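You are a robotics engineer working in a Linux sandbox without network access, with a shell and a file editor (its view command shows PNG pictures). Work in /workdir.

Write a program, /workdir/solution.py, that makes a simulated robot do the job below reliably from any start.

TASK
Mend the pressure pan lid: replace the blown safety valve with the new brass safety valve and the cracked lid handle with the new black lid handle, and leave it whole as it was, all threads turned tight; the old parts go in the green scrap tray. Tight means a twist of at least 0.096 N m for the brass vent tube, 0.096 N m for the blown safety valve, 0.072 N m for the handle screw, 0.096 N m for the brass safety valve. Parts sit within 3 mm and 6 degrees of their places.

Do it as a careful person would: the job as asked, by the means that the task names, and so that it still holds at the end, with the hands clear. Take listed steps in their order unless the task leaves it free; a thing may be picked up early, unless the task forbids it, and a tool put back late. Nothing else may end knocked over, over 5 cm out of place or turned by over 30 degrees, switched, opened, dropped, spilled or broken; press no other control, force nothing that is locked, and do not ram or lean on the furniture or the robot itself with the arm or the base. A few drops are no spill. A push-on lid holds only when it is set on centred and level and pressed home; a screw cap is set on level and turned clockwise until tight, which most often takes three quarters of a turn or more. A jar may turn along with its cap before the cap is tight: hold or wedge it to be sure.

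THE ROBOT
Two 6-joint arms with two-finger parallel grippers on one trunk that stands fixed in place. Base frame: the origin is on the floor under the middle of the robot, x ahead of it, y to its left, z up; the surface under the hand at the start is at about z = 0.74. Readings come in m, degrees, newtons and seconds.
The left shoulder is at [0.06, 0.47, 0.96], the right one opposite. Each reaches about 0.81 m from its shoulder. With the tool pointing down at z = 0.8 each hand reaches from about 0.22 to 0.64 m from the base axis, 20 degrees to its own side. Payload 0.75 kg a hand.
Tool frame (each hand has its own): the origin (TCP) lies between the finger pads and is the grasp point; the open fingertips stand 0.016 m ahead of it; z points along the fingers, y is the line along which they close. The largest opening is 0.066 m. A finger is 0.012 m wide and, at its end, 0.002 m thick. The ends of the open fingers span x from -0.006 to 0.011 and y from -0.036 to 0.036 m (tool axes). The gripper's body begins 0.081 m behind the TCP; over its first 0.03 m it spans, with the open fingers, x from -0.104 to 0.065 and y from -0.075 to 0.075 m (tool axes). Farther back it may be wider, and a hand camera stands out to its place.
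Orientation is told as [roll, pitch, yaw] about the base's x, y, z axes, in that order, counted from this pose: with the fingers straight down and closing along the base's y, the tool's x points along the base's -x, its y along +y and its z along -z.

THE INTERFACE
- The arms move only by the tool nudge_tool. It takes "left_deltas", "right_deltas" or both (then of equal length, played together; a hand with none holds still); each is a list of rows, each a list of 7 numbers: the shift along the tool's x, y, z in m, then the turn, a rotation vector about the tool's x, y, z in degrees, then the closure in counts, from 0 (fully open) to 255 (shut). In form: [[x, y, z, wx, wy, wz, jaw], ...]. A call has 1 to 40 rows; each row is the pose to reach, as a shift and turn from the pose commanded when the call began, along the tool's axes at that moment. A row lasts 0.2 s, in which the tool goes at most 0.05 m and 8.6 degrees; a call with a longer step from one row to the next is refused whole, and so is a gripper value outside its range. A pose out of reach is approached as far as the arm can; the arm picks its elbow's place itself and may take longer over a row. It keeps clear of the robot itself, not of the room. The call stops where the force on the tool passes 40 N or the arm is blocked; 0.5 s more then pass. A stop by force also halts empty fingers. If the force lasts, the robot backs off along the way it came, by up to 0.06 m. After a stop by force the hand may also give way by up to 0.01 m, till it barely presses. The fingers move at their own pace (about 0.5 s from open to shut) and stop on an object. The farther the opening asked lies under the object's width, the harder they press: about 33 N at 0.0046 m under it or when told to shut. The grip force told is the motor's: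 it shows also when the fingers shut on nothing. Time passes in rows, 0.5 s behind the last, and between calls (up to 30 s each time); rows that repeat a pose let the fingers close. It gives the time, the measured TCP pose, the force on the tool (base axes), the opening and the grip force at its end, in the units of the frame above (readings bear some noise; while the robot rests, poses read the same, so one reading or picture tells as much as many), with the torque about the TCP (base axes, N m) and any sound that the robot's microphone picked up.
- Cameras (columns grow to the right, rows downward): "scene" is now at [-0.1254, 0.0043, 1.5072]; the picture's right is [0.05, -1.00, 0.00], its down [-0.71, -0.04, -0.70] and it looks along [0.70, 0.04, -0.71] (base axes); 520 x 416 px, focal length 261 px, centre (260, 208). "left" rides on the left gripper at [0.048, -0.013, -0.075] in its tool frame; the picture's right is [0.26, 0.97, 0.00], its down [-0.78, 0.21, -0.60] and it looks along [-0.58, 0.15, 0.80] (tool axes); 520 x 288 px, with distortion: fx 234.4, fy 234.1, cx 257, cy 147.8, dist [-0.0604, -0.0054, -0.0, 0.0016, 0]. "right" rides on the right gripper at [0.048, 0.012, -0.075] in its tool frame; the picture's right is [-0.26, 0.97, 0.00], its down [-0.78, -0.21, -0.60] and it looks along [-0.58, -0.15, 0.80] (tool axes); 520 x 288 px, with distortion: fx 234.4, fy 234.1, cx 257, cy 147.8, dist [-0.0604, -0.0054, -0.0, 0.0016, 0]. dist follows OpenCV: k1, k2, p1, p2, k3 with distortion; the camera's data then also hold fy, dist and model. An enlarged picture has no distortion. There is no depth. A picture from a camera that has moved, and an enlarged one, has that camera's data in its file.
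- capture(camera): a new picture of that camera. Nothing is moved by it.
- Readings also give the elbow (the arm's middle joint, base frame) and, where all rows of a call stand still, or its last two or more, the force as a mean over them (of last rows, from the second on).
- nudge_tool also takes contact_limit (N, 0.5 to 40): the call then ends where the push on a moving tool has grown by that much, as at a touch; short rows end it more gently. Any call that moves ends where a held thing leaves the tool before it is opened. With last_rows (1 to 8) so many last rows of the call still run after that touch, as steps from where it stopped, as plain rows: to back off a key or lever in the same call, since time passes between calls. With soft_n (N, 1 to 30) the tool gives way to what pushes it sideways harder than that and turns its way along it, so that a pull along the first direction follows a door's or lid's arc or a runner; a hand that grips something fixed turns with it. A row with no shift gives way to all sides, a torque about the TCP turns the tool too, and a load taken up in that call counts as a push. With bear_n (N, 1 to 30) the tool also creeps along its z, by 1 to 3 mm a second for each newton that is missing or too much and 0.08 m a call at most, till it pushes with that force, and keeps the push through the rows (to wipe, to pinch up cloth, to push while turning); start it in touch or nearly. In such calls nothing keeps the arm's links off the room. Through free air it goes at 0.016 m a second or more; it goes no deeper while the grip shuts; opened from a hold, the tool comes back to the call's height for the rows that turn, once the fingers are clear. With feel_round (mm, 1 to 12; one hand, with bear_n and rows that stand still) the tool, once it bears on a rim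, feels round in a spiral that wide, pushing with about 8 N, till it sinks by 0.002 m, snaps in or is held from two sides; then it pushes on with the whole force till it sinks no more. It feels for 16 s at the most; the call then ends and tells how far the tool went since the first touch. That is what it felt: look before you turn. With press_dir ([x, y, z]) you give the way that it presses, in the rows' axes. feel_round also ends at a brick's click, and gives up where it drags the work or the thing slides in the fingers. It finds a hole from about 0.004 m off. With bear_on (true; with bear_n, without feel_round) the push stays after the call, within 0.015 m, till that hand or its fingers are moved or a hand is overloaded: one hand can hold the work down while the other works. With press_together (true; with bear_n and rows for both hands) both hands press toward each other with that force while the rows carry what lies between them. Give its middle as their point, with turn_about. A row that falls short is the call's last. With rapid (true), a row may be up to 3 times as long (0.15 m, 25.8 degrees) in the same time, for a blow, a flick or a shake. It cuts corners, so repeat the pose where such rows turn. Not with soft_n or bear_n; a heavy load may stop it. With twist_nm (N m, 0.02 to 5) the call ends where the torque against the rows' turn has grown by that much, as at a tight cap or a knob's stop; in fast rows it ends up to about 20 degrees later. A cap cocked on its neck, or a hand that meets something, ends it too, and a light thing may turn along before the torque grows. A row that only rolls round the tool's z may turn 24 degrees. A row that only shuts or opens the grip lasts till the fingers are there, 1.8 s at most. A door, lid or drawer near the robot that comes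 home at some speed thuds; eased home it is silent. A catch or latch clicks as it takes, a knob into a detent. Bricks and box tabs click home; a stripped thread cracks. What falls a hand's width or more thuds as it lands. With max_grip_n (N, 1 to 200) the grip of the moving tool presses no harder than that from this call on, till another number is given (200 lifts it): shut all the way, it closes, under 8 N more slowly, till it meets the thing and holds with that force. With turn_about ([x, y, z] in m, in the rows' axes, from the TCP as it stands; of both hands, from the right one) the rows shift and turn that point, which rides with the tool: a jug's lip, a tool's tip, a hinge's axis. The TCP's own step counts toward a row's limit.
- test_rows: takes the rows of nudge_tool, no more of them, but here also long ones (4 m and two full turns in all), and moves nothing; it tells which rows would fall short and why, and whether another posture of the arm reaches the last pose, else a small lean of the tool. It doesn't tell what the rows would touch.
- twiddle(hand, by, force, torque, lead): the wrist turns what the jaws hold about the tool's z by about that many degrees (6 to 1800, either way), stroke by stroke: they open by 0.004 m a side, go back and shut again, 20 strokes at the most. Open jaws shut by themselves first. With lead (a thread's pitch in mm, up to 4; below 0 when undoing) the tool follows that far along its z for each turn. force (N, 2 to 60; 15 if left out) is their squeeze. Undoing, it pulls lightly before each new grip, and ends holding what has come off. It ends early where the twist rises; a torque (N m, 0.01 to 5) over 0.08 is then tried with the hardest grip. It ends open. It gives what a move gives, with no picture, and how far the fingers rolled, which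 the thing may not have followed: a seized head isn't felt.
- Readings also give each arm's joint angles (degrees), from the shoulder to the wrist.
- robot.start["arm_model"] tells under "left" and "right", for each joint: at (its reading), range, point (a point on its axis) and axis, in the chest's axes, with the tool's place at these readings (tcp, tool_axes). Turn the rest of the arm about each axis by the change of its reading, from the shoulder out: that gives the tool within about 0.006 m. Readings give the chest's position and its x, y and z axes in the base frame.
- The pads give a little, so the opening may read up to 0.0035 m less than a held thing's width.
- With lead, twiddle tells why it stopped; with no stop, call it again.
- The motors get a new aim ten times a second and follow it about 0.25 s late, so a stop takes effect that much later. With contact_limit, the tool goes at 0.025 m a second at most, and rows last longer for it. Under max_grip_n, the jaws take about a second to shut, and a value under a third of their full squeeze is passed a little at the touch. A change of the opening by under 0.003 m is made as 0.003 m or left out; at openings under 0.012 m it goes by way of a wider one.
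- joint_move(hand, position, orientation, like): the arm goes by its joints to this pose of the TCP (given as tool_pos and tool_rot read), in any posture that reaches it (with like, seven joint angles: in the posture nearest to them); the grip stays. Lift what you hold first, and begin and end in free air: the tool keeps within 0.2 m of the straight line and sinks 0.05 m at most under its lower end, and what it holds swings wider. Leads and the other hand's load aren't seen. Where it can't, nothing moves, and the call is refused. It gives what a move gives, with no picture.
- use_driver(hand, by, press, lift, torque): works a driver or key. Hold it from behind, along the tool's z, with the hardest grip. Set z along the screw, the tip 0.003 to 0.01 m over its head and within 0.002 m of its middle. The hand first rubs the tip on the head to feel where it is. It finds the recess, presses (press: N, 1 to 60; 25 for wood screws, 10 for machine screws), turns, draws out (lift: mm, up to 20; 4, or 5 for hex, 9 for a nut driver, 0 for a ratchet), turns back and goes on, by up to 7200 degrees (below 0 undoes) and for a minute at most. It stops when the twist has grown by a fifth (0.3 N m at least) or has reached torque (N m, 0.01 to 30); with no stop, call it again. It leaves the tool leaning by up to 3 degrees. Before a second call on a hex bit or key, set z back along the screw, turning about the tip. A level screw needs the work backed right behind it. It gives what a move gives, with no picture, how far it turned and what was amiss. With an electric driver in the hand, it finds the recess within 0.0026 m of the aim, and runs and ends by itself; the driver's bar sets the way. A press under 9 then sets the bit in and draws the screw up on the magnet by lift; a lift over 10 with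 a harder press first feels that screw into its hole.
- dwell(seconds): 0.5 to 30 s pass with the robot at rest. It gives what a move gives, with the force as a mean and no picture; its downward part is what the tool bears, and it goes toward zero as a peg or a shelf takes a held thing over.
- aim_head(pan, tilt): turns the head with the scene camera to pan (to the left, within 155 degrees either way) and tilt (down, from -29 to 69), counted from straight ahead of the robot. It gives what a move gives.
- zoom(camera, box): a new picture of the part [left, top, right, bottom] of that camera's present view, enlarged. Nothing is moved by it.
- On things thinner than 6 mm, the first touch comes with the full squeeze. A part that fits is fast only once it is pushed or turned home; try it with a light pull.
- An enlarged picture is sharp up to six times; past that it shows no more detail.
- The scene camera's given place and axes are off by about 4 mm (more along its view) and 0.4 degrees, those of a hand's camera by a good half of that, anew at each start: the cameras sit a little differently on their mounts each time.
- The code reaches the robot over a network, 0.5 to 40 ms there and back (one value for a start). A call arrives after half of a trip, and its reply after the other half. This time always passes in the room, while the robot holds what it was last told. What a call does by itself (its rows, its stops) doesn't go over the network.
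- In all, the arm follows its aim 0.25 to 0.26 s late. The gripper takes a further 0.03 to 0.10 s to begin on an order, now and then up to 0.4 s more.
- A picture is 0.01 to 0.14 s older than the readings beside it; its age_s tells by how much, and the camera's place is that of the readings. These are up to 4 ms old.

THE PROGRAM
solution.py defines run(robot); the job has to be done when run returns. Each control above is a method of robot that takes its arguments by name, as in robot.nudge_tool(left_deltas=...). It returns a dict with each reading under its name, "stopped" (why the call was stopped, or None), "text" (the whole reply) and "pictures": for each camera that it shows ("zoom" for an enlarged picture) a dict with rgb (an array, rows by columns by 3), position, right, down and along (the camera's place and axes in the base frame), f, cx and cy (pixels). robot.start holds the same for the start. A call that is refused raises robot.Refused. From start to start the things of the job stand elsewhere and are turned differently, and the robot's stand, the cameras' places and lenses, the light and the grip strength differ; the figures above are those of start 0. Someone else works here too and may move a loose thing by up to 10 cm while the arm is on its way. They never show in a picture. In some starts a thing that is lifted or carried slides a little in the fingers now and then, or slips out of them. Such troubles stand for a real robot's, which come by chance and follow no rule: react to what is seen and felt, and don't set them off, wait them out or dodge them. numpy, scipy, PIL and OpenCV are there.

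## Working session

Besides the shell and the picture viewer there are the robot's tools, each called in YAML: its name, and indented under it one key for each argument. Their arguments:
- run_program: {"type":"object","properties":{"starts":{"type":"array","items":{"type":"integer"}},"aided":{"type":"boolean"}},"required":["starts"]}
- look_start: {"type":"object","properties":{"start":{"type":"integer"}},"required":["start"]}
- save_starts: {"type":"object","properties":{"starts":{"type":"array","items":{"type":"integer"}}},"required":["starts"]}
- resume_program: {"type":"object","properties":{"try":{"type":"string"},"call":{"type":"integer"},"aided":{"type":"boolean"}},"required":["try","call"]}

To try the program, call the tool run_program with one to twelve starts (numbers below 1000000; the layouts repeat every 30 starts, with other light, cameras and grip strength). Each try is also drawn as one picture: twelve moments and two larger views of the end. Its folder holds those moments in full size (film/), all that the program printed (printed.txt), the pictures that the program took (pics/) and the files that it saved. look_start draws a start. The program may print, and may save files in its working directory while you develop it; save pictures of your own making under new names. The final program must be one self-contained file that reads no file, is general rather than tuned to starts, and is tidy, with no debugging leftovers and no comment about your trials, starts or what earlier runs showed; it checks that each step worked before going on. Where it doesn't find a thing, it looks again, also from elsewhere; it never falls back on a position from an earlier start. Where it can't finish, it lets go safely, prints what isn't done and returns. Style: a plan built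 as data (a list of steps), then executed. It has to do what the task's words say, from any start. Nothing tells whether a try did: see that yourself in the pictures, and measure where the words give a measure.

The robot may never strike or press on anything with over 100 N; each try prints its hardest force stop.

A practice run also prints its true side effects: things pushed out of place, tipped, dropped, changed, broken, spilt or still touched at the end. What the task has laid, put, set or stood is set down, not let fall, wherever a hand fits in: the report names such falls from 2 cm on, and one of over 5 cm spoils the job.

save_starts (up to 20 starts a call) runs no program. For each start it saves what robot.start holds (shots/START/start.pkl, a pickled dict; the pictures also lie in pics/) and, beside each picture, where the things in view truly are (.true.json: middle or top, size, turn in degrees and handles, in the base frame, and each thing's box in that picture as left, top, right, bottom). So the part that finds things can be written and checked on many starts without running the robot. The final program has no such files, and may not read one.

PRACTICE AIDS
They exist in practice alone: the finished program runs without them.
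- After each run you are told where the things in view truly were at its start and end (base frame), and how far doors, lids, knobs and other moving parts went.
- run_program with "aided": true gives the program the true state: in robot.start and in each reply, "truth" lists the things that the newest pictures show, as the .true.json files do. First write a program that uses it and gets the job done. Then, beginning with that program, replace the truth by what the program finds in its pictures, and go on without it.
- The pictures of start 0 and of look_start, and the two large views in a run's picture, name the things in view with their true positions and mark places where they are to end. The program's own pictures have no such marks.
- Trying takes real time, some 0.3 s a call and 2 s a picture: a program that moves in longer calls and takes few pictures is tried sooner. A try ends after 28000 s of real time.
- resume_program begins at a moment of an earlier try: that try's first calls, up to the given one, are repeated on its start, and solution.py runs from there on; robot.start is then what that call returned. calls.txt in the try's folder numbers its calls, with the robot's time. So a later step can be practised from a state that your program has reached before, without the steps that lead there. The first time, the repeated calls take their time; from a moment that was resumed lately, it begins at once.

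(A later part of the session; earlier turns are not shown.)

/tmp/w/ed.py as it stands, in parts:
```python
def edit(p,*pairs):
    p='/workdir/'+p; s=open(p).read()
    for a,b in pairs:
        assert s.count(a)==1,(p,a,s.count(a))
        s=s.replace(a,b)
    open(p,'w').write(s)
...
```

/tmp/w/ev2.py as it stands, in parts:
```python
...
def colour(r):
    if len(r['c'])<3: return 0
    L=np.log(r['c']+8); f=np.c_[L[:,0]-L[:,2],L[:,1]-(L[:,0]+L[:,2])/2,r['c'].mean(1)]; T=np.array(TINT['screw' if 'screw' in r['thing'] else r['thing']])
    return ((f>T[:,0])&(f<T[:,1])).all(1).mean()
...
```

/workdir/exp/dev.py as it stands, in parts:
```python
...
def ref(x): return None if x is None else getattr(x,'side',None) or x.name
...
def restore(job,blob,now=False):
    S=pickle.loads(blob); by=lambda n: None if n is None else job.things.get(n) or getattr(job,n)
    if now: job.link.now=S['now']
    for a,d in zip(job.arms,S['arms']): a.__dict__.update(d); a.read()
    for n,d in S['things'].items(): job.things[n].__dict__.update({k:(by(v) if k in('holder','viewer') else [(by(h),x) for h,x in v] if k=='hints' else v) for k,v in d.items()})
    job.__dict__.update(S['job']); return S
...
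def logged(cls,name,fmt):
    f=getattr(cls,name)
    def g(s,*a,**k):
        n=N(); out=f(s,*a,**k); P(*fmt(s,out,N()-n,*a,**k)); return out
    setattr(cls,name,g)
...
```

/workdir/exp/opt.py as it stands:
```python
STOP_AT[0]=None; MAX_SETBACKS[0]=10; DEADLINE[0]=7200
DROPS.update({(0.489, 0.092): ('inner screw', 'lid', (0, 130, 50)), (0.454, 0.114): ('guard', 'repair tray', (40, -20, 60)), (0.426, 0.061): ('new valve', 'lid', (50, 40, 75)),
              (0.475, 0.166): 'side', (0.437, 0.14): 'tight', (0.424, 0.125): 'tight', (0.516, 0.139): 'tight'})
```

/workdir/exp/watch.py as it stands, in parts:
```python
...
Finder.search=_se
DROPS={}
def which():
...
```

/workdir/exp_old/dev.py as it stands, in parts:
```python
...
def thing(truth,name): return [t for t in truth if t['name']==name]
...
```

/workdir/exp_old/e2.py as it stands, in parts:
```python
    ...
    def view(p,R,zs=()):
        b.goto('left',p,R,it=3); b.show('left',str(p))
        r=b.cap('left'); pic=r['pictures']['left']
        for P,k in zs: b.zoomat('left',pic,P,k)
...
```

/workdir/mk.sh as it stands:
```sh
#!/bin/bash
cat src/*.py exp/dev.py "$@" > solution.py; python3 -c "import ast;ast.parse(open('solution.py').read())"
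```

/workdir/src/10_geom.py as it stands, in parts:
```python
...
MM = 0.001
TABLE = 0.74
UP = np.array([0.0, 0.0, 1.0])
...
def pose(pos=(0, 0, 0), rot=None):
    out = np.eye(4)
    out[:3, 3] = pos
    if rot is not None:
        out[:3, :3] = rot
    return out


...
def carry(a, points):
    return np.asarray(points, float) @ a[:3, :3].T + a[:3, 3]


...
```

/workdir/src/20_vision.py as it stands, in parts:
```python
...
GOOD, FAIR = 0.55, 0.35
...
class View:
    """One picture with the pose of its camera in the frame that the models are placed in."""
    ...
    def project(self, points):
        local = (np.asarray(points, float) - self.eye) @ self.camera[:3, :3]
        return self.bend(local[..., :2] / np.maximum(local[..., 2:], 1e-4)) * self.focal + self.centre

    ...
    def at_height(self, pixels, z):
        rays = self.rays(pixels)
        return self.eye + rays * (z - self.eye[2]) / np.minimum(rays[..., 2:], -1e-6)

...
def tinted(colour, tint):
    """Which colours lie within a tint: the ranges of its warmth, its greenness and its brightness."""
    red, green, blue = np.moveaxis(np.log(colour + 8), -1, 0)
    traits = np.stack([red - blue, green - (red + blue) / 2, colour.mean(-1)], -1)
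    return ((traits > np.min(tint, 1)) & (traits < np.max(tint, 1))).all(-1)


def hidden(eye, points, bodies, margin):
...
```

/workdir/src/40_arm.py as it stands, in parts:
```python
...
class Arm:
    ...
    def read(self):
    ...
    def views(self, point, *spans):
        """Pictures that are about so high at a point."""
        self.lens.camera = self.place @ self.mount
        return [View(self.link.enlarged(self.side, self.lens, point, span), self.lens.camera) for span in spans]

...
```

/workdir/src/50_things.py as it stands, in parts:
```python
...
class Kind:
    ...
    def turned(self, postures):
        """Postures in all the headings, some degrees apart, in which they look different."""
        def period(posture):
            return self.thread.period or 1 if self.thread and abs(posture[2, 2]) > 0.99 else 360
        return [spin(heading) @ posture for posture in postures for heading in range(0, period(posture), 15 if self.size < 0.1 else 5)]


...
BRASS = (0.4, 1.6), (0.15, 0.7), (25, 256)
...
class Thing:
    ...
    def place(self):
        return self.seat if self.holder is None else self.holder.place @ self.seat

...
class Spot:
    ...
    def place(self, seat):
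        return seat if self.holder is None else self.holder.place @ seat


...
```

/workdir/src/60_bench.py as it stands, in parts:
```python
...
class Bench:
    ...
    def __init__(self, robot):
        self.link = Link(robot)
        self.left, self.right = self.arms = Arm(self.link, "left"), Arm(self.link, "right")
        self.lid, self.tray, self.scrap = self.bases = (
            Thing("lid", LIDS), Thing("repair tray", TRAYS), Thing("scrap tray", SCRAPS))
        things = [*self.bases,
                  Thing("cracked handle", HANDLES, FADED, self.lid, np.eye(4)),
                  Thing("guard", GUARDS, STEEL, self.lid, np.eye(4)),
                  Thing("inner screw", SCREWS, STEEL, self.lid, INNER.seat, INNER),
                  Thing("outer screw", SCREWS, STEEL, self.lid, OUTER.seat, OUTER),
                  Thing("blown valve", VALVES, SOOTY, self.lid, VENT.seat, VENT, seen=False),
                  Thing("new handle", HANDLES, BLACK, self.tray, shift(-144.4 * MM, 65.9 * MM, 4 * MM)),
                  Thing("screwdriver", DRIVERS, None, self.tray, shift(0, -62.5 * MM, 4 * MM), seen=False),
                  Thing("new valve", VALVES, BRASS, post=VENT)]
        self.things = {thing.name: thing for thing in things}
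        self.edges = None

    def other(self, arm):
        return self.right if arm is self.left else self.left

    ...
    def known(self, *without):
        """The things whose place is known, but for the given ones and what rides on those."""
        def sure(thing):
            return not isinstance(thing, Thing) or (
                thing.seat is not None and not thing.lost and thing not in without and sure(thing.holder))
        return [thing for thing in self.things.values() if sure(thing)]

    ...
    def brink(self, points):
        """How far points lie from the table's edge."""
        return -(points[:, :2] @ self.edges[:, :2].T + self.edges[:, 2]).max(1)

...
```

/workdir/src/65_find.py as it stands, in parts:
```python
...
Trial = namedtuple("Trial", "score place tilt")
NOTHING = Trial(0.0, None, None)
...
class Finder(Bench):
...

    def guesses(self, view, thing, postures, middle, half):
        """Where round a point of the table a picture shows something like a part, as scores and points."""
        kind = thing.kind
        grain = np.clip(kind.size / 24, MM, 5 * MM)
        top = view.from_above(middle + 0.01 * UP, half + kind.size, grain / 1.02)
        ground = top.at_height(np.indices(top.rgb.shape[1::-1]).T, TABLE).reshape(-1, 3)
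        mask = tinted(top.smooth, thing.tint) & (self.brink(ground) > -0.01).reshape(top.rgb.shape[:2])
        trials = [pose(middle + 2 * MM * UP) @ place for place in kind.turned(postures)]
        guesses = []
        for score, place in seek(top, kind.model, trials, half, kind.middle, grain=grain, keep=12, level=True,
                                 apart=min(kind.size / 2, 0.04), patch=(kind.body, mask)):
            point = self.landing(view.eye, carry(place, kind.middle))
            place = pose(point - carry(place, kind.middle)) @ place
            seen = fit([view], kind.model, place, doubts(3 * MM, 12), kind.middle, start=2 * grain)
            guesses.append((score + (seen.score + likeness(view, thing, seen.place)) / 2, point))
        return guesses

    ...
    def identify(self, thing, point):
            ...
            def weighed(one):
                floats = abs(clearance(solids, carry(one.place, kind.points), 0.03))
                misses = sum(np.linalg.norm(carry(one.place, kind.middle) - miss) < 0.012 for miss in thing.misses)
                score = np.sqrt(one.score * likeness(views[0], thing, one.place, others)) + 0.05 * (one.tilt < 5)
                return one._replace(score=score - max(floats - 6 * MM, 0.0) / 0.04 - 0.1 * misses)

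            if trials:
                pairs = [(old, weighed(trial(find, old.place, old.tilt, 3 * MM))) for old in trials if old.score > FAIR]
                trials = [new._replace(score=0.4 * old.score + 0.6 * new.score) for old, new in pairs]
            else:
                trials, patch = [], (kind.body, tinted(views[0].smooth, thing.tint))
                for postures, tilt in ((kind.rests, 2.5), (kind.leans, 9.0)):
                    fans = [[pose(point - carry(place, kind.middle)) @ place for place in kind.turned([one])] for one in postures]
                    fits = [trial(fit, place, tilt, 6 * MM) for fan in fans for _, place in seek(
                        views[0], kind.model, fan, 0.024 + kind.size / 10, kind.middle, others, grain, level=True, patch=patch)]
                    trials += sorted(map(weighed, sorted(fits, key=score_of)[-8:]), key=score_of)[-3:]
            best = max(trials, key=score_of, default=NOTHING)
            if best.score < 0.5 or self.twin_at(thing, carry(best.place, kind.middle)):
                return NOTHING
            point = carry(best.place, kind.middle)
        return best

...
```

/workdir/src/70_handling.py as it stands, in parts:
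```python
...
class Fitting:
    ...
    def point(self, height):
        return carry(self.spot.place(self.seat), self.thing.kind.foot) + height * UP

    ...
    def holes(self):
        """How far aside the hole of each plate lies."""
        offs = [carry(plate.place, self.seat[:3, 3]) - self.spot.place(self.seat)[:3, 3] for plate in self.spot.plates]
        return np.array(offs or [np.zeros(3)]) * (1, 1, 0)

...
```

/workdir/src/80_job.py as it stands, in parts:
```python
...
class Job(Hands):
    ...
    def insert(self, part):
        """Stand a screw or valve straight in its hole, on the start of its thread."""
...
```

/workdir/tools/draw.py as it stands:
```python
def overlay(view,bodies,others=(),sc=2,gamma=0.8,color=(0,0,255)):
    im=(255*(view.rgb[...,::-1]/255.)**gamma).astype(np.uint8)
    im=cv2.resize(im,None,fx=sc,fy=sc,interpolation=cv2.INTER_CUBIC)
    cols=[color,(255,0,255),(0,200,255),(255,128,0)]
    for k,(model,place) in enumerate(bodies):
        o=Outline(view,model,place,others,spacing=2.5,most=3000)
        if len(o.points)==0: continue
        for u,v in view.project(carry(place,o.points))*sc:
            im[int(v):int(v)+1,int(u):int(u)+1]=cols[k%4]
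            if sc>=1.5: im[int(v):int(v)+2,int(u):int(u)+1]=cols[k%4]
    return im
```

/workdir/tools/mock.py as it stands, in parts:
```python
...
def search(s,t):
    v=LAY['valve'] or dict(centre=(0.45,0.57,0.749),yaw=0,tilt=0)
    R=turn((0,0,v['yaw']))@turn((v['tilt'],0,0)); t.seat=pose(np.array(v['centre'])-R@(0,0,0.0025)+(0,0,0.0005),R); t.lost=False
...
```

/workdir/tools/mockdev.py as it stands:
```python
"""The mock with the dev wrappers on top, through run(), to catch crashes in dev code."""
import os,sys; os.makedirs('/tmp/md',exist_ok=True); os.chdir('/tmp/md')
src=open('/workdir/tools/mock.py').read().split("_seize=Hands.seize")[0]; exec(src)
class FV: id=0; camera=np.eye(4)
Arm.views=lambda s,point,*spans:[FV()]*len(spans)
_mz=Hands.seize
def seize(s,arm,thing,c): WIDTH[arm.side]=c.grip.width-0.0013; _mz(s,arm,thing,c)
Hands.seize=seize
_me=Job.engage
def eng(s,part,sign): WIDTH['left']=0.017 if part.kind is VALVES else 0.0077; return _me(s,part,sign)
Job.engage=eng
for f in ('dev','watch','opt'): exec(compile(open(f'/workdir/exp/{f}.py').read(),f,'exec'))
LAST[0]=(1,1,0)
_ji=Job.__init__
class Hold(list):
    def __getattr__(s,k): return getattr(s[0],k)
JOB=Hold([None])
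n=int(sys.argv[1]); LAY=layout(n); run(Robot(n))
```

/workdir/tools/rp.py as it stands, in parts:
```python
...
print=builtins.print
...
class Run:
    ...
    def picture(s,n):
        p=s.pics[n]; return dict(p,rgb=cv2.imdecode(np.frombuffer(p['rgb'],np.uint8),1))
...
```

View /workdir/view/pv.png

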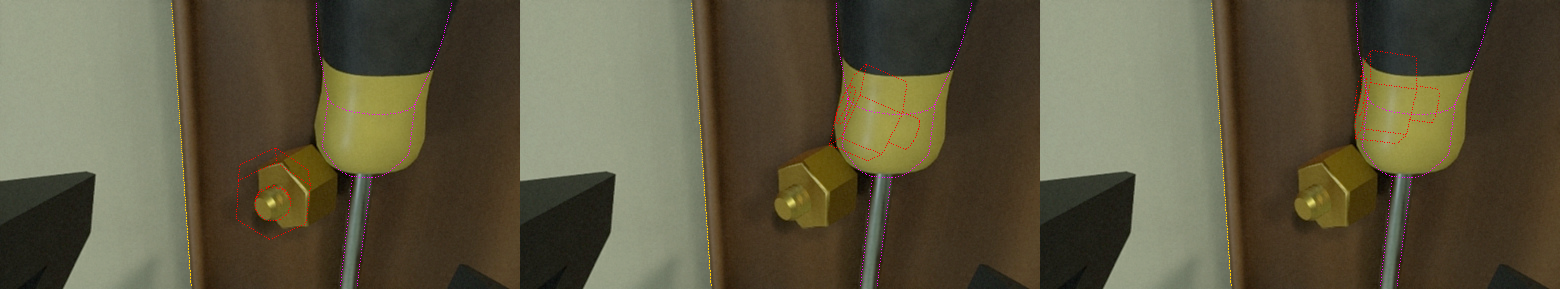

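```bash
cd /workdir; cat > /tmp/w/e7.py <<'E'
exec(open('/tmp/w/ed.py').read())
edit('src/65_find.py',
("""                trials, patch = [], (kind.body, tinted(views[0].smooth, thing.tint))
""","""                trials, patch = [], (kind.body, self.coloured(views[0], thing))
"""),
("sorted(map(weighed, sorted(fits, key=score_of)[-8:]), key=score_of)[-3:]","sorted((weighed(one) for one in fits if one.score > FAIR), key=score_of)[-3:]"),
("""        ground = top.at_height(np.indices(top.rgb.shape[1::-1]).T, TABLE).reshape(-1, 3)
        mask = tinted(top.smooth, thing.tint) & (self.brink(ground) > -0.01).reshape(top.rgb.shape[:2])
        trials = [pose(middle + 2 * MM * UP) @ place for place in kind.turned(postures)]
        guesses = []
""","""        trials = [pose(middle + 2 * MM * UP) @ place for place in kind.turned(postures)]
        guesses, mask = [], self.coloured(top, thing)
"""),
("""    def guesses(self, view""","""    def coloured(self, view, thing):
        \"\"\"Where a picture shows a part's colour on the table, but for the other things of that colour.\"\"\"
        mask = tinted(view.smooth, thing.tint)
        ground = view.at_height(np.argwhere(mask)[:, ::-1], TABLE)
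        others = [(other.kind.model, other.place) for other in self.known(thing) if other.tint is thing.tint]
        mask[mask.copy()] = (self.brink(ground) > -0.01) & ~hidden(view.eye, ground, others, 2 * MM)
        return mask

    def guesses(self, view"""))
edit('src/60_bench.py',('DRIVERS, None, self.tray','DRIVERS, BRASS, self.tray'))
E
python3 /tmp/w/e7.py; python3 /tmp/w/h5.py 030_start8 | cut -c1-200 | sort -k2 | tail -8
```

```text
   like 0.71 alone 0.73 [468. 425. 759.] t133 cl 2.0
   like 0.73 alone 0.70 [467. 429. 756.] t49 cl 2.9
   like 0.75 alone 0.75 [470. 426. 757.] t133 cl -0.0
   like 0.76 alone 0.77 [469. 425. 758.] t129 cl 0.8
   like 0.77 alone 0.80 [469. 425. 758.] t129 cl 0.9
   like 0.78 alone 0.78 [469. 425. 758.] t130 cl 0.5
   like 0.81 alone 0.81 [469. 426. 758.] t127 cl 0.8
0308 46 new valve [458. 416. 757.] was True now [0.74, 0.74] ('0.74', array([469., 425., 758.]), 't129') TRUE 464 425 758 y-126 t134 12s
```

View /workdir/view/pv.png

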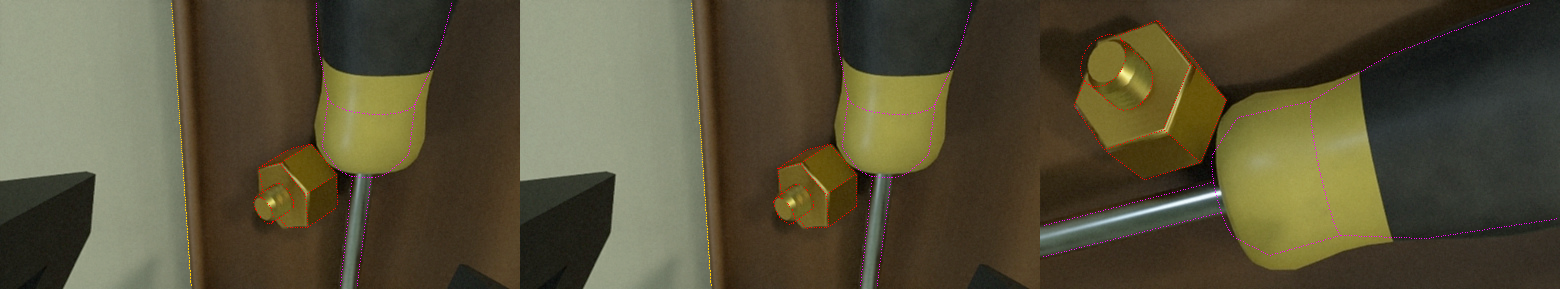

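```bash
cd /workdir; python3 - <<'E'
s=open('exp/watch.py').read()
s=s[:s.index('DROPS={}')]+'''logged(Fitting,'learn',lambda s,o,n:('  learnt',s.error*1e3,'height %.1f'%(s.height*1e3)))
logged(Fitting,'sink',lambda s,o,n,height,spare=0.0:('  sunk to %.1f'%(s.height*1e3),'aside',(carry(s.arm.place,s.foot)-s.point(0))[:2]*1e3,'holes',(s.holes()[:,:2]*1e3).round(1).tolist()))
logged(Hands,'plug',lambda s,o,n,way:('  PLUGGED',way.thing.name,n,'%.1f'%(way.height*1e3)))
logged(Finder,'is_at',lambda s,o,n,thing,holder,seat:('  is_at',thing.name,ref(holder),o))
logged(Arm,'meets_body',lambda s,o,n,joints:('    meets_body',o))
'''
open('exp/watch.py','w').write(s)
open('exp/opt.py','w').write('STOP_AT[0]=None; MAX_SETBACKS[0]=10; DEADLINE[0]=6900\n')
E
timeout 500 python3 tools/mockdev.py 5; tail -3 /tmp/md/log.txt | cut -c1-200; grep -c BUG /tmp/md/log.txt; grep PLUGGED /tmp/md/log.txt
```

```text
left: [] real 33
#695     plumb off -0.0 F [ 5.2 -4.7 -3.4]
#698    travel l 2 to [ 279.9  549.9 1064. ] miss [ 0. -0.  0. -0.  0. -0.]
#698 >>> left: [] real 33
0
#142   PLUGGED inner screw 5 0.0
#168   PLUGGED outer screw 5 0.0
#381   PLUGGED new valve 3 -0.2
#449   PLUGGED new handle 5 0.0
#496   PLUGGED inner screw 5 0.0
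#523   PLUGGED outer screw 5 0.0
```

```bash
cd /workdir; cat > /tmp/w/s1.py <<'E'
"""Run the real search on recorded pictures of the survey, as far as they go."""
import sys; sys.path.insert(0,'/workdir/tools')
from rp import *
name=sys.argv[1]; R=Run(name); J=R.job
l=[l for l in R.looks if l['f']=='identify'][0]; restore(J,l['state'],True)
for th in J.things.values(): th.__dict__.setdefault('misses',[]); th.__dict__.setdefault('tries',0)
t=J.things['new valve']; t.seat=None; t.holder=None; t.hints=[]
pics=[k for k in sorted(R.pics) if 26<k<l['n']+1 and R.pics[k]['cam']=='scene']; print(pics)
J.overview=lambda *a:View(R.picture(pics[0]))
def enl(cam,lens,point,span):
    vs=[View(R.picture(k)) for k in pics[1:]]
    k=int(np.argmin([np.linalg.norm(v.project(point)-(260,208)) for v in vs])); return R.picture(pics[1+k])
J.link.enlarged=enl
def ident(thing,point): print('identify',point*1e3,time.time()-t0); C.append(1); return Trial(0.9,pose(point),0) if len(C)==2 else NOTHING
C=[]; J.identify=ident; t0=time.time(); J.search(t); print(ref(t.holder),t.place[:3,3])
E
timeout 300 python3 /tmp/w/s1.py 030_start8; grep SEARCH runs/030_start8/log.txt | head -1
```

```text
[31, 32, 33, 34, 35, 36, 37, 38, 39, 40]
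identify [458.5 416.5 757.3] 38.18009376525879
#27 SEARCH new valve [([464.0, 425.0, 758.0], 134)]Traceback (most recent call last):
  File "/tmp/w/s1.py", line 15, in <module>
    C=[]; J.identify=ident; t0=time.time(); J.search(t); print(ref(t.holder),t.place[:3,3])
                                            ~~~~~~~~^^^
  File "/workdir/src/65_find.py", line 227, in search
    for count, point in enumerate(self.candidates(thing)):
                        ~~~~~~~~~^^^^^^^^^^^^^^^^^^^^^^^^
  File "/workdir/src/65_find.py", line 141, in candidates
    for count, guesses in enumerate(self.scans(thing, last)):
                          ~~~~~~~~~^^^^^^^^^^^^^^^^^^^^^^^^^
  File "/workdir/src/65_find.py", line 127, in scans
    self.travel(arm, tool, 0.066)
    ~~~~~~~~~~~^^^^^^^^^^^^^^^^^^
  File "/workdir/exp/dev.py", line 84, in g
    n=N(); out=f(s,*a,**k); P(*fmt(s,out,N()-n,*a,**k)); return out
               ~^^^^^^^^^^
  File "/workdir/src/60_bench.py", line 164, in travel
    arm.move(*path[1:], opening=opening)
    ~~~~~~~~^^^^^^^^^^^^^^^^^^^^^^^^^^^^
  File "/workdir/src/40_arm.py", line 241, in move
    self.run(list(part))
    ~~~~~~~~^^^^^^^^^^^^
  File "/workdir/src/40_arm.py", line 215, in run
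    stopped = self.play(aims, jaws)
  File "/workdir/src/40_arm.py", line 206, in play
    stopped = self.link.call("nudge_tool", **rows, **options)["stopped"]
              ~~~~~~~~~~~~~~^^^^^^^^^^^^^^^^^^^^^^^^^^^^^^^^^
  File "/workdir/exp/dev.py", line 25, in _spy
    try: r=_call(s,control,**k)
           ~~~~~^^^^^^^^^^^^^^^
  File "/workdir/src/40_arm.py", line 33, in call
    reply = getattr(self.robot, control)(**arguments)
            ~~~~~~~^^^^^^^^^^^^^^^^^^^^^
AttributeError: 'FakeRobot' object has no attribute 'nudge_tool'
```

```bash
cd /workdir; ./mk.sh exp/watch.py exp/opt.py
```

```text
(no output)
```

run_program:
  starts: [35,36,38,39,40,43,44,45,46,49,63,77]
  aided: true

```text
start 35: the program ran to its end; ended at 3258 s after 2078 calls; force stops 0; side effects: none; picture: runs/035_start35/film.png
truly, at the start (base frame, m): pressure pan lid middle [0.421, 0.212, 0.76], turned -87.0 degrees; black lid handle middle [0.46, 0.572, 0.773], turned -2.0 degrees; steel hand guard middle [0.425, 0.124, 0.801], turned -87.0 degrees; brass vent tube middle [0.42, 0.223, 0.787], turned -87.0 degrees; small whistle weight middle [0.42, 0.223, 0.802], turned -87.0 degrees; brass safety valve middle [0.312, 0.429, 0.753], turned -100.0 degrees; handle screw middle [0.424, 0.138, 0.785], turned -87.0 degrees; handle screw middle [0.425, 0.114, 0.785], turned -87.0 degrees; cracked lid handle middle [0.427, 0.08, 0.769], turned -87.0 degrees; scrap tray top [0.437, -0.151, 0.744], turned -87.0 degrees; green scrap tray middle [0.437, -0.151, 0.755], turned -87.0 degrees; cross screwdriver middle [0.456, 0.445, 0.759], turned -2.0 degrees; repair tray middle [0.458, 0.507, 0.76], turned -92.0 degrees
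truly, at the end (base frame, m): pressure pan lid middle [0.431, 0.19, 0.76], turned -79.0 degrees; black lid handle middle [0.456, 0.061, 0.769], turned -78.0 degrees; steel hand guard middle [0.448, 0.102, 0.801], turned -76.0 degrees; small whistle weight middle [0.429, 0.201, 0.802], turned -79.0 degrees; handle screw middle [0.445, 0.116, 0.785], turned 15.0 degrees; handle screw middle [0.45, 0.093, 0.785], turned -11.0 degrees; blown safety valve middle [0.422, -0.19, 0.753], turned -28.0 degrees; cracked lid handle middle [0.434, -0.143, 0.752], turned -176.0 degrees; scrap tray top [0.437, -0.151, 0.744], turned -87.0 degrees; green scrap tray middle [0.437, -0.151, 0.755], turned -87.0 degrees; pan lid leaflet middle [0.782, 0.138, 0.873], turned -95.0 degrees; cross screwdriver middle [0.457, 0.445, 0.759], turned -2.0 degrees; repair tray middle [0.459, 0.507, 0.76], turned -92.0 degrees
Setback in 'undo the inner screw': the inner screw does not come out
halted; real 7202

start 36: the program ran to its end; ended at 3414 s after 2376 calls; force stops 2, the hardest at 40 N; side effects: none; picture: runs/035_start36/film.png
truly, at the start (base frame, m): pressure pan lid middle [0.467, 0.08, 0.76], turned -109.0 degrees; black lid handle middle [0.429, 0.436, 0.773], turned 6.0 degrees; steel hand guard middle [0.438, -0.003, 0.801], turned -109.0 degrees; small whistle weight middle [0.471, 0.091, 0.802], turned -109.0 degrees; brass safety valve middle [0.304, 0.38, 0.753], turned 146.0 degrees; cracked lid handle middle [0.424, -0.045, 0.769], turned -109.0 degrees; scrap tray top [0.426, -0.296, 0.744], turned -94.0 degrees; green scrap tray middle [0.426, -0.296, 0.755], turned -94.0 degrees; cross screwdriver middle [0.443, 0.309, 0.759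], turned 6.0 degrees
truly, at the end (base frame, m): pressure pan lid middle [0.393, 0.111, 0.76], turned -128.0 degrees; black lid handle middle [0.315, 0.004, 0.769], turned -124.0 degrees; steel hand guard middle [0.339, 0.041, 0.801], turned -124.0 degrees; small whistle weight middle [0.4, 0.12, 0.802], turned -128.0 degrees; handle screw middle [0.348, 0.052, 0.785], turned -9.0 degrees; handle screw middle [0.333, 0.033, 0.785], turned -7.0 degrees; blown safety valve middle [0.386, -0.328, 0.753], turned -92.0 degrees; cracked lid handle middle [0.415, -0.273, 0.752], turned 177.0 degrees; scrap tray top [0.426, -0.296, 0.744], turned -94.0 degrees; cross screwdriver middle [0.442, 0.306, 0.759], turned 6.0 degrees; green scrap tray middle [0.426, -0.296, 0.755], turned -94.0 degrees; repair tray middle [0.436, 0.366, 0.76], turned -83.0 degrees; pan lid leaflet middle [0.744, 0.014, 0.873], turned -89.0 degrees
Setback in 'undo the blown valve': the lid is not where it was
Setback in 'stand the outer screw in its hole': the outer screw does not go into its place
Setback in 'stand the outer screw in its hole': the outer screw does not go into its place
Setback in 'screw the outer screw in': the left arm stopped: stopped in row 3 (left hand): the force on the tool passed its limit at 40 N (the readings are from after the stop); the commanded pose is now the measured one
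halted; real 7602

start 38: the program ran to its end; ended at 2209 s after 1036 calls; force stops 0; side effects: none; picture: runs/035_start38/film.png
truly, at the start (base frame, m): pressure pan lid middle [0.406, 0.211, 0.76], turned -65.0 degrees; black lid handle middle [0.442, 0.571, 0.773], turned 6.0 degrees; steel hand guard middle [0.443, 0.131, 0.801], turned -65.0 degrees; brass vent tube middle [0.401, 0.222, 0.787], turned -65.0 degrees; small whistle weight middle [0.401, 0.222, 0.802], turned -65.0 degrees; brass safety valve middle [0.464, 0.425, 0.758], turned -126.0 degrees; handle screw middle [0.438, 0.144, 0.785], turned -65.0 degrees; handle screw middle [0.448, 0.122, 0.785], turned -65.0 degrees; blown safety valve middle [0.421, 0.18, 0.779], turned -65.0 degrees; cracked lid handle middle [0.462, 0.091, 0.769], turned -65.0 degrees; scrap tray top [0.472, -0.132, 0.744], turned -90.0 degrees; green scrap tray middle [0.472, -0.132, 0.755], turned -90.0 degrees; cross screwdriver middle [0.454, 0.444, 0.759], turned 5.0 degrees; repair tray middle [0.449, 0.506, 0.76], turned -85.0 degrees
truly, at the end (base frame, m): pressure pan lid middle [0.415, 0.208, 0.76], turned -54.0 degrees; black lid handle middle [0.442, 0.571, 0.773], turned 6.0 degrees; steel hand guard middle [0.466, 0.137, 0.801], turned -57.0 degrees; small whistle weight middle [0.408, 0.218, 0.802], turned -54.0 degrees; handle screw middle [0.458, 0.148, 0.79], turned 150.0 degrees; handle screw middle [0.473, 0.128, 0.79], turned 159.0 degrees; cracked lid handle middle [0.49, 0.099, 0.769], turned -58.0 degrees; scrap tray top [0.472, -0.132, 0.744], turned -90.0 degrees; repair tray middle [0.449, 0.506, 0.76], turned -85.0 degrees; cross screwdriver middle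 [0.454, 0.444, 0.759], turned 5.0 degrees
Setback in 'undo the inner screw': the inner screw does not come out
Setback in 'undo the inner screw': the inner screw does not come out
Setback in 'undo the inner screw': the inner screw does not come out
Setback in 'undo the inner screw': the inner screw does not come out
Setback in 'undo the inner screw': the inner screw does not come out
Setback in 'undo the inner screw': the inner screw does not come out
left: ['undo the inner screw'] real 4798

start 39: the program ran to its end; ended at 2252 s after 1036 calls; force stops 0; side effects: none; picture: runs/035_start39/film.png
truly, at the start (base frame, m): pressure pan lid middle [0.471, 0.181, 0.76], turned -70.0 degrees; black lid handle middle [0.499, 0.513, 0.773], turned -1.0 degrees; steel hand guard middle [0.502, 0.098, 0.801], turned -70.0 degrees; small whistle weight middle [0.467, 0.192, 0.802], turned -70.0 degrees; brass safety valve middle [0.447, 0.574, 0.749], turned 134.0 degrees; handle screw middle [0.497, 0.111, 0.785], turned -70.0 degrees; handle screw middle [0.505, 0.089, 0.785], turned -70.0 degrees; blown safety valve middle [0.483, 0.149, 0.779], turned -70.0 degrees; cracked lid handle middle [0.517, 0.057, 0.769], turned -70.0 degrees; scrap tray top [0.487, -0.151, 0.744], turned -90.0 degrees; green scrap tray middle [0.487, -0.151, 0.755], turned -90.0 degrees; cross screwdriver middle [0.498, 0.386, 0.759], turned -1.0 degrees; repair tray middle [0.499, 0.448, 0.76], turned -91.0 degrees
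truly, at the end (base frame, m): pressure pan lid middle [0.416, 0.182, 0.76], turned -76.0 degrees; black lid handle middle [0.499, 0.513, 0.773], turned -1.0 degrees; steel hand guard middle [0.439, 0.096, 0.801], turned -73.0 degrees; small whistle weight middle [0.413, 0.193, 0.802], turned -76.0 degrees; handle screw middle [0.434, 0.11, 0.79], turned -8.0 degrees; handle screw middle [0.44, 0.086, 0.79], turned -171.0 degrees; cracked lid handle middle [0.448, 0.054, 0.769], turned -77.0 degrees; scrap tray top [0.487, -0.151, 0.744], turned -90.0 degrees; repair tray middle [0.499, 0.448, 0.76], turned -91.0 degrees; cross screwdriver middle [0.498, 0.386, 0.759], turned -1.0 degrees
Setback in 'undo the inner screw': the inner screw does not come out
Setback in 'undo the inner screw': the inner screw does not come out
Setback in 'undo the inner screw': the inner screw does not come out
Setback in 'undo the inner screw': the inner screw does not come out
Setback in 'undo the inner screw': the inner screw does not come out
Setback in 'undo the inner screw': the inner screw does not come out
left: ['undo the inner screw'] real 5215

start 40: the program ran to its end; ended at 1923 s after 919 calls; force stops 0; side effects: none; picture: runs/035_start40/film.png
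truly, at the start (base frame, m): pressure pan lid middle [0.497, 0.13, 0.76], turned -92.0 degrees; black lid handle middle [0.423, 0.472, 0.773], turned 6.0 degrees; steel hand guard middle [0.494, 0.041, 0.801], turned -92.0 degrees; small whistle weight middle [0.498, 0.141, 0.802], turned -92.0 degrees; brass safety valve middle [0.272, 0.395, 0.762], turned -60.0 degrees; cracked lid handle middle [0.493, -0.003, 0.769], turned -92.0 degrees; scrap tray top [0.466, -0.228, 0.744], turned -91.0 degrees; cross screwdriver middle [0.436, 0.345, 0.759], turned 6.0 degrees; repair tray middle [0.429, 0.407, 0.76], turned -84.0 degrees; green scrap tray middle [0.466, -0.228, 0.755], turned -91.0 degrees; pan lid leaflet middle [0.765, 0.07, 0.873], turned -89.0 degrees
truly, at the end (base frame, m): pressure pan lid middle [0.413, 0.151, 0.76], turned -84.0 degrees; black lid handle middle [0.423, 0.472, 0.773], turned 6.0 degrees; steel hand guard middle [0.422, 0.063, 0.801], turned -86.0 degrees; brass vent tube middle [0.412, 0.163, 0.787], turned -84.0 degrees; small whistle weight middle [0.412, 0.163, 0.802], turned -84.0 degrees; brass safety valve middle [0.272, 0.395, 0.762], turned -60.0 degrees; handle screw middle [0.42, 0.077, 0.79], turned -109.0 degrees; handle screw middle [0.423, 0.053, 0.79], turned -121.0 degrees; cracked lid handle middle [0.427, 0.02, 0.769], turned -85.0 degrees; scrap tray top [0.466, -0.228, 0.744], turned -91.0 degrees; repair tray middle [0.429, 0.407, 0.76], turned -84.0 degrees; cross screwdriver middle [0.436, 0.345, 0.759], turned 6.0 degrees
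Setback in 'undo the inner screw': the inner screw does not come out
Setback in 'undo the inner screw': the inner screw does not come out
Setback in 'undo the inner screw': the inner screw does not come out
Setback in 'undo the inner screw': the inner screw does not come out
Setback in 'undo the inner screw': the inner screw does not come out
Setback in 'undo the inner screw': the inner screw does not come out
left: ['undo the inner screw'] real 4255

start 43: the program ran to its end; ended at 3302 s after 2313 calls; force stops 2, the hardest at 40 N; side effects: none; picture: runs/035_start43/film.png
truly, at the start (base frame, m): pressure pan lid middle [0.411, 0.093, 0.76], turned -115.0 degrees; black lid handle middle [0.458, 0.483, 0.773], turned -3.0 degrees; steel hand guard middle [0.374, 0.013, 0.801], turned -115.0 degrees; small whistle weight middle [0.416, 0.103, 0.802], turned -115.0 degrees; brass safety valve middle [0.301, 0.504, 0.762], turned -115.0 degrees; handle screw middle [0.38, 0.026, 0.785], turned -115.0 degrees; handle screw middle [0.369, 0.004, 0.785], turned -115.0 degrees; cracked lid handle middle [0.355, -0.027, 0.769], turned -115.0 degrees; scrap tray top [0.449, -0.248, 0.744], turned -89.0 degrees; green scrap tray middle [0.449, -0.248, 0.755], turned -89.0 degrees; cross screwdriver middle [0.451, 0.356, 0.759], turned -3.0 degrees; repair tray middle [0.454, 0.418, 0.76], turned -93.0 degrees
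truly, at the end (base frame, m): pressure pan lid middle [0.403, 0.08, 0.76], turned -112.0 degrees; black lid handle middle [0.356, -0.044, 0.769], turned -109.0 degrees; steel hand guard middle [0.369, -0.003, 0.801], turned -110.0 degrees; small whistle weight middle [0.407, 0.09, 0.802], turned -112.0 degrees; handle screw middle [0.375, 0.011, 0.785], turned 71.0 degrees; handle screw middle [0.366, -0.012, 0.785], turned 85.0 degrees; blown safety valve middle [0.416, -0.271, 0.753], turned 1.0 degrees; cracked lid handle middle [0.443, -0.229, 0.752], turned -180.0 degrees; scrap tray top [0.449, -0.248, 0.744], turned -89.0 degrees; green scrap tray middle [0.449, -0.248, 0.755], turned -89.0 degrees; cross screwdriver middle [0.452, 0.356, 0.759], turned -3.0 degrees; pan lid leaflet middle [0.772, 0.102, 0.873], turned -84.0 degrees; repair tray middle [0.455, 0.418, 0.76], turned -93.0 degrees
Setback in 'screw the outer screw in': the left arm stopped: stopped in row 4 (left hand): the force on the tool passed its limit at 40 N (the readings are from after the stop); the commanded pose is now the measured one
Setback in 'screw the outer screw in': the left arm stopped: stopped in row 1 (left hand): the force on the tool passed its limit at 40 N (the readings are from after the stop); the commanded pose is now the measured one
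halted; real 7382

start 44: the program ran to its end; ended at 1803 s after 839 calls; force stops 0; side effects: none; picture: runs/035_start44/film.png
truly, at the start (base frame, m): pressure pan lid middle [0.439, 0.225, 0.76], turned -104.0 degrees; black lid handle middle [0.452, 0.579, 0.773], turned -7.0 degrees; steel hand guard middle [0.418, 0.139, 0.801], turned -104.0 degrees; brass vent tube middle [0.442, 0.236, 0.787], turned -104.0 degrees; small whistle weight middle [0.442, 0.236, 0.802], turned -104.0 degrees; brass safety valve middle [0.518, 0.501, 0.753], turned 94.0 degrees; handle screw middle [0.421, 0.153, 0.785], turned -104.0 degrees; handle screw middle [0.415, 0.129, 0.785], turned -104.0 degrees; cracked lid handle middle [0.407, 0.096, 0.769], turned -104.0 degrees; scrap tray top [0.431, -0.152, 0.744], turned -85.0 degrees; green scrap tray middle [0.431, -0.152, 0.755], turned -85.0 degrees; cross screwdriver middle [0.438, 0.453, 0.759], turned -7.0 degrees; repair tray middle [0.445, 0.515, 0.76], turned -97.0 degrees; pan lid leaflet middle [0.739, 0.132, 0.873], turned -85.0 degrees
truly, at the end (base frame, m): pressure pan lid middle [0.441, 0.198, 0.76], turned -89.0 degrees; black lid handle middle [0.452, 0.579, 0.773], turned -7.0 degrees; steel hand guard middle [0.443, 0.109, 0.801], turned -94.0 degrees; small whistle weight middle [0.44, 0.209, 0.802], turned -88.0 degrees; handle screw middle [0.324, 0.044, 0.743], turned 108.0 degrees; handle screw middle [0.443, 0.099, 0.79], turned -23.0 degrees; cracked lid handle middle [0.441, 0.066, 0.769], turned -92.0 degrees; scrap tray top [0.431, -0.152, 0.744], turned -85.0 degrees; cross screwdriver middle [0.438, 0.453, 0.759], turned -7.0 degrees; repair tray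 middle [0.445, 0.515, 0.76], turned -97.0 degrees
Setback in 'undo the inner screw': the inner screw does not come out
Setback in 'undo the inner screw': the inner screw does not come out
Setback in 'undo the inner screw': the inner screw does not come out
Setback in 'undo the inner screw': the inner screw does not come out
Setback in 'undo the inner screw': the inner screw does not come out
Setback in 'undo the inner screw': the inner screw is not where it was
left: ['undo the inner screw'] real 3862

start 45: the program ran to its end; ended at 3146 s after 2147 calls; force stops 0; side effects: none; picture: runs/035_start45/film.png
truly, at the start (base frame, m): pressure pan lid middle [0.492, 0.209, 0.76], turned -109.0 degrees; black lid handle middle [0.495, 0.565, 0.773], turned 0.0 degrees; steel hand guard middle [0.463, 0.125, 0.801], turned -109.0 degrees; small whistle weight middle [0.496, 0.22, 0.802], turned -109.0 degrees; brass safety valve middle [0.312, 0.443, 0.749], turned -148.0 degrees; handle screw middle [0.468, 0.138, 0.785], turned -109.0 degrees; handle screw middle [0.46, 0.116, 0.785], turned -109.0 degrees; cracked lid handle middle [0.448, 0.084, 0.769], turned -109.0 degrees; scrap tray top [0.504, -0.138, 0.744], turned -84.0 degrees; cross screwdriver middle [0.495, 0.438, 0.759], turned 0.0 degrees; repair tray middle [0.495, 0.5, 0.76], turned -90.0 degrees; green scrap tray middle [0.504, -0.138, 0.755], turned -84.0 degrees
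truly, at the end (base frame, m): pressure pan lid middle [0.49, 0.173, 0.76], turned -112.0 degrees; black lid handle middle [0.441, 0.051, 0.769], turned -112.0 degrees; steel hand guard middle [0.456, 0.091, 0.801], turned -111.0 degrees; small whistle weight middle [0.494, 0.184, 0.802], turned -112.0 degrees; handle screw middle [0.463, 0.104, 0.785], turned -137.0 degrees; handle screw middle [0.454, 0.082, 0.785], turned -63.0 degrees; blown safety valve middle [0.392, -0.115, 0.753], turned -84.0 degrees; cracked lid handle middle [0.504, -0.165, 0.752], turned -174.0 degrees; scrap tray top [0.504, -0.138, 0.744], turned -84.0 degrees; green scrap tray middle [0.504, -0.138, 0.755], turned -84.0 degrees; pan lid leaflet middle [0.808, 0.137, 0.873], turned -98.0 degrees; cross screwdriver middle [0.493, 0.438, 0.759], turned 0.0 degrees; repair tray middle [0.493, 0.5, 0.76], turned -90.0 degrees
Setback in 'stand the inner screw in its hole': the inner screw does not go into its place
halted; real 6945

start 46: the program ran to its end; ended at 3219 s after 2203 calls; force stops 1, the hardest at 40 N; side effects: none; picture: runs/035_start46/film.png
truly, at the start (base frame, m): pressure pan lid middle [0.476, 0.149, 0.76], turned -102.0 degrees; black lid handle middle [0.437, 0.525, 0.773], turned -2.0 degrees; steel hand guard middle [0.458, 0.063, 0.801], turned -102.0 degrees; small whistle weight middle [0.478, 0.161, 0.802], turned -102.0 degrees; brass safety valve middle [0.316, 0.197, 0.749], turned -22.0 degrees; cracked lid handle middle [0.449, 0.02, 0.769], turned -102.0 degrees; scrap tray top [0.475, -0.191, 0.744], turned -91.0 degrees; cross screwdriver middle [0.432, 0.398, 0.759], turned -2.0 degrees; green scrap tray middle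 [0.475, -0.191, 0.755], turned -91.0 degrees; repair tray middle [0.435, 0.46, 0.76], turned -92.0 degrees
truly, at the end (base frame, m): pressure pan lid middle [0.434, 0.153, 0.76], turned -116.0 degrees; black lid handle middle [0.379, 0.033, 0.769], turned -112.0 degrees; steel hand guard middle [0.395, 0.073, 0.801], turned -115.0 degrees; small whistle weight middle [0.439, 0.163, 0.802], turned -116.0 degrees; handle screw middle [0.402, 0.086, 0.785], turned 166.0 degrees; handle screw middle [0.392, 0.064, 0.785], turned -19.0 degrees; blown safety valve middle [0.432, -0.228, 0.753], turned -61.0 degrees; cracked lid handle middle [0.479, -0.186, 0.752], turned 179.0 degrees; scrap tray top [0.475, -0.191, 0.744], turned -91.0 degrees; green scrap tray middle [0.475, -0.191, 0.755], turned -91.0 degrees; cross screwdriver middle [0.428, 0.4, 0.759], turned -3.0 degrees; pan lid leaflet middle [0.761, 0.108, 0.873], turned -88.0 degrees; repair tray middle [0.43, 0.462, 0.76], turned -93.0 degrees
Setback in 'stand the inner screw in its hole': the inner screw does not go into its place
Setback in 'stand the outer screw in its hole': the outer screw does not go into its place
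halted; real 6990

start 49: the program ran to its end; ended at 1806 s after 825 calls; force stops 0; side effects: none; picture: runs/035_start49/film.png
truly, at the start (base frame, m): pressure pan lid middle [0.446, 0.127, 0.76], turned -84.0 degrees; black lid handle middle [0.446, 0.458, 0.773], turned 1.0 degrees; steel hand guard middle [0.456, 0.039, 0.801], turned -84.0 degrees; brass vent tube middle [0.445, 0.138, 0.787], turned -84.0 degrees; small whistle weight middle [0.445, 0.138, 0.802], turned -84.0 degrees; handle screw middle [0.454, 0.053, 0.785], turned -84.0 degrees; handle screw middle [0.457, 0.029, 0.785], turned -84.0 degrees; cracked lid handle middle [0.461, -0.005, 0.769], turned -84.0 degrees; scrap tray top [0.447, -0.228, 0.744], turned -92.0 degrees; green scrap tray middle [0.447, -0.228, 0.755], turned -92.0 degrees; cross screwdriver middle [0.448, 0.331, 0.759], turned 1.0 degrees; repair tray middle [0.447, 0.393, 0.76], turned -89.0 degrees; pan lid leaflet middle [0.759, 0.095, 0.873], turned -98.0 degrees
truly, at the end (base frame, m): pressure pan lid middle [0.387, 0.145, 0.76], turned -75.0 degrees; black lid handle middle [0.446, 0.458, 0.773], turned 1.0 degrees; steel hand guard middle [0.41, 0.06, 0.801], turned -79.0 degrees; small whistle weight middle [0.384, 0.156, 0.802], turned -75.0 degrees; handle screw middle [0.406, 0.073, 0.79], turned 140.0 degrees; handle screw middle [0.413, 0.05, 0.79], turned -80.0 degrees; cracked lid handle middle [0.418, 0.016, 0.769], turned -79.0 degrees; scrap tray top [0.447, -0.228, 0.744], turned -92.0 degrees; repair tray middle [0.447, 0.393, 0.76], turned -89.0 degrees; cross screwdriver middle [0.448, 0.331, 0.759], turned 1.0 degrees
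Setback in 'undo the inner screw': the inner screw does not come out
Setback in 'undo the inner screw': the inner screw does not come out
Setback in 'undo the inner screw': the inner screw does not come out
Setback in 'undo the inner screw': the inner screw does not come out
Setback in 'undo the inner screw': the inner screw does not come out
Setback in 'undo the inner screw': the inner screw does not come out
left: ['undo the inner screw'] real 3705

start 63: the program ran to its end; ended at 2190 s after 1020 calls; force stops 0; side effects: none; picture: runs/035_start63/film.png
truly, at the start (base frame, m): pressure pan lid middle [0.43, 0.115, 0.76], turned -57.0 degrees; black lid handle middle [0.455, 0.471, 0.773], turned -4.0 degrees; steel hand guard middle [0.478, 0.04, 0.801], turned -57.0 degrees; small whistle weight middle [0.424, 0.125, 0.802], turned -57.0 degrees; brass safety valve middle [0.409, 0.578, 0.749], turned 77.0 degrees; handle screw middle [0.47, 0.052, 0.785], turned -57.0 degrees; handle screw middle [0.483, 0.032, 0.785], turned -57.0 degrees; blown safety valve middle [0.449, 0.086, 0.779], turned -57.0 degrees; cracked lid handle middle [0.501, 0.003, 0.769], turned -57.0 degrees; scrap tray top [0.433, -0.207, 0.744], turned -91.0 degrees; cross screwdriver middle [0.446, 0.344, 0.759], turned -4.0 degrees; repair tray middle [0.45, 0.406, 0.76], turned -94.0 degrees; green scrap tray middle [0.433, -0.207, 0.755], turned -91.0 degrees; pan lid leaflet middle [0.749, 0.076, 0.873], turned -86.0 degrees
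truly, at the end (base frame, m): pressure pan lid middle [0.381, 0.182, 0.76], turned -63.0 degrees; black lid handle middle [0.455, 0.471, 0.773], turned -4.0 degrees; steel hand guard middle [0.42, 0.102, 0.801], turned -66.0 degrees; small whistle weight middle [0.376, 0.193, 0.802], turned -63.0 degrees; handle screw middle [0.414, 0.116, 0.79], turned -90.0 degrees; handle screw middle [0.425, 0.094, 0.79], turned 42.0 degrees; cracked lid handle middle [0.439, 0.064, 0.769], turned -65.0 degrees; scrap tray top [0.433, -0.207, 0.744], turned -91.0 degrees; repair tray middle [0.45, 0.406, 0.76], turned -94.0 degrees; cross screwdriver middle [0.446, 0.344, 0.759], turned -4.0 degrees
Setback in 'undo the inner screw': the inner screw does not come out
Setback in 'undo the inner screw': the inner screw does not come out
Setback in 'undo the inner screw': the inner screw does not come out
Setback in 'undo the inner screw': the inner screw does not come out
Setback in 'undo the inner screw': the inner screw does not come out
Setback in 'undo the inner screw': the inner screw does not come out
left: ['undo the inner screw'] real 5013

start 77: the program ran to its end; ended at 3371 s after 2186 calls; force stops 1, the hardest at 40 N; side effects: none; picture: runs/035_start77/film.png
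truly, at the start (base frame, m): pressure pan lid middle [0.413, 0.119, 0.76], turned -100.0 degrees; black lid handle middle [0.46, 0.471, 0.773], turned 0.0 degrees; steel hand guard middle [0.397, 0.032, 0.801], turned -100.0 degrees; brass vent tube middle [0.415, 0.131, 0.787], turned -100.0 degrees; small whistle weight middle [0.415, 0.131, 0.802], turned -100.0 degrees; handle screw middle [0.4, 0.046, 0.785], turned -100.0 degrees; handle screw middle [0.396, 0.022, 0.785], turned -100.0 degrees; cracked lid handle middle [0.39, -0.011, 0.769], turned -100.0 degrees; scrap tray top [0.478, -0.244, 0.744], turned -98.0 degrees; cross screwdriver middle [0.461, 0.344, 0.759], turned 0.0 degrees; green scrap tray middle [0.478, -0.244, 0.755], turned -98.0 degrees; repair tray middle [0.461, 0.406, 0.76], turned -90.0 degrees
truly, at the end (base frame, m): pressure pan lid middle [0.392, 0.115, 0.76], turned -88.0 degrees; black lid handle middle [0.397, -0.017, 0.769], turned -88.0 degrees; steel hand guard middle [0.394, 0.026, 0.801], turned -88.0 degrees; small whistle weight middle [0.392, 0.126, 0.802], turned -88.0 degrees; handle screw middle [0.395, 0.04, 0.785], turned -37.0 degrees; handle screw middle [0.395, 0.016, 0.785], turned -170.0 degrees; blown safety valve middle [0.376, -0.264, 0.753], turned -22.0 degrees; cracked lid handle middle [0.47, -0.214, 0.752], turned 170.0 degrees; scrap tray top [0.478, -0.244, 0.744], turned -98.0 degrees; green scrap tray middle [0.478, -0.244, 0.755], turned -98.0 degrees; cross screwdriver middle [0.46, 0.344, 0.759], turned 0.0 degrees; pan lid leaflet middle [0.783, 0.075, 0.873], turned -97.0 degrees; repair tray middle [0.459, 0.406, 0.76], turned -90.0 degrees
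Setback in 'undo the inner screw': the inner screw does not come out
Setback in 'undo the inner screw': the inner screw does not come out
halted; real 7138
```

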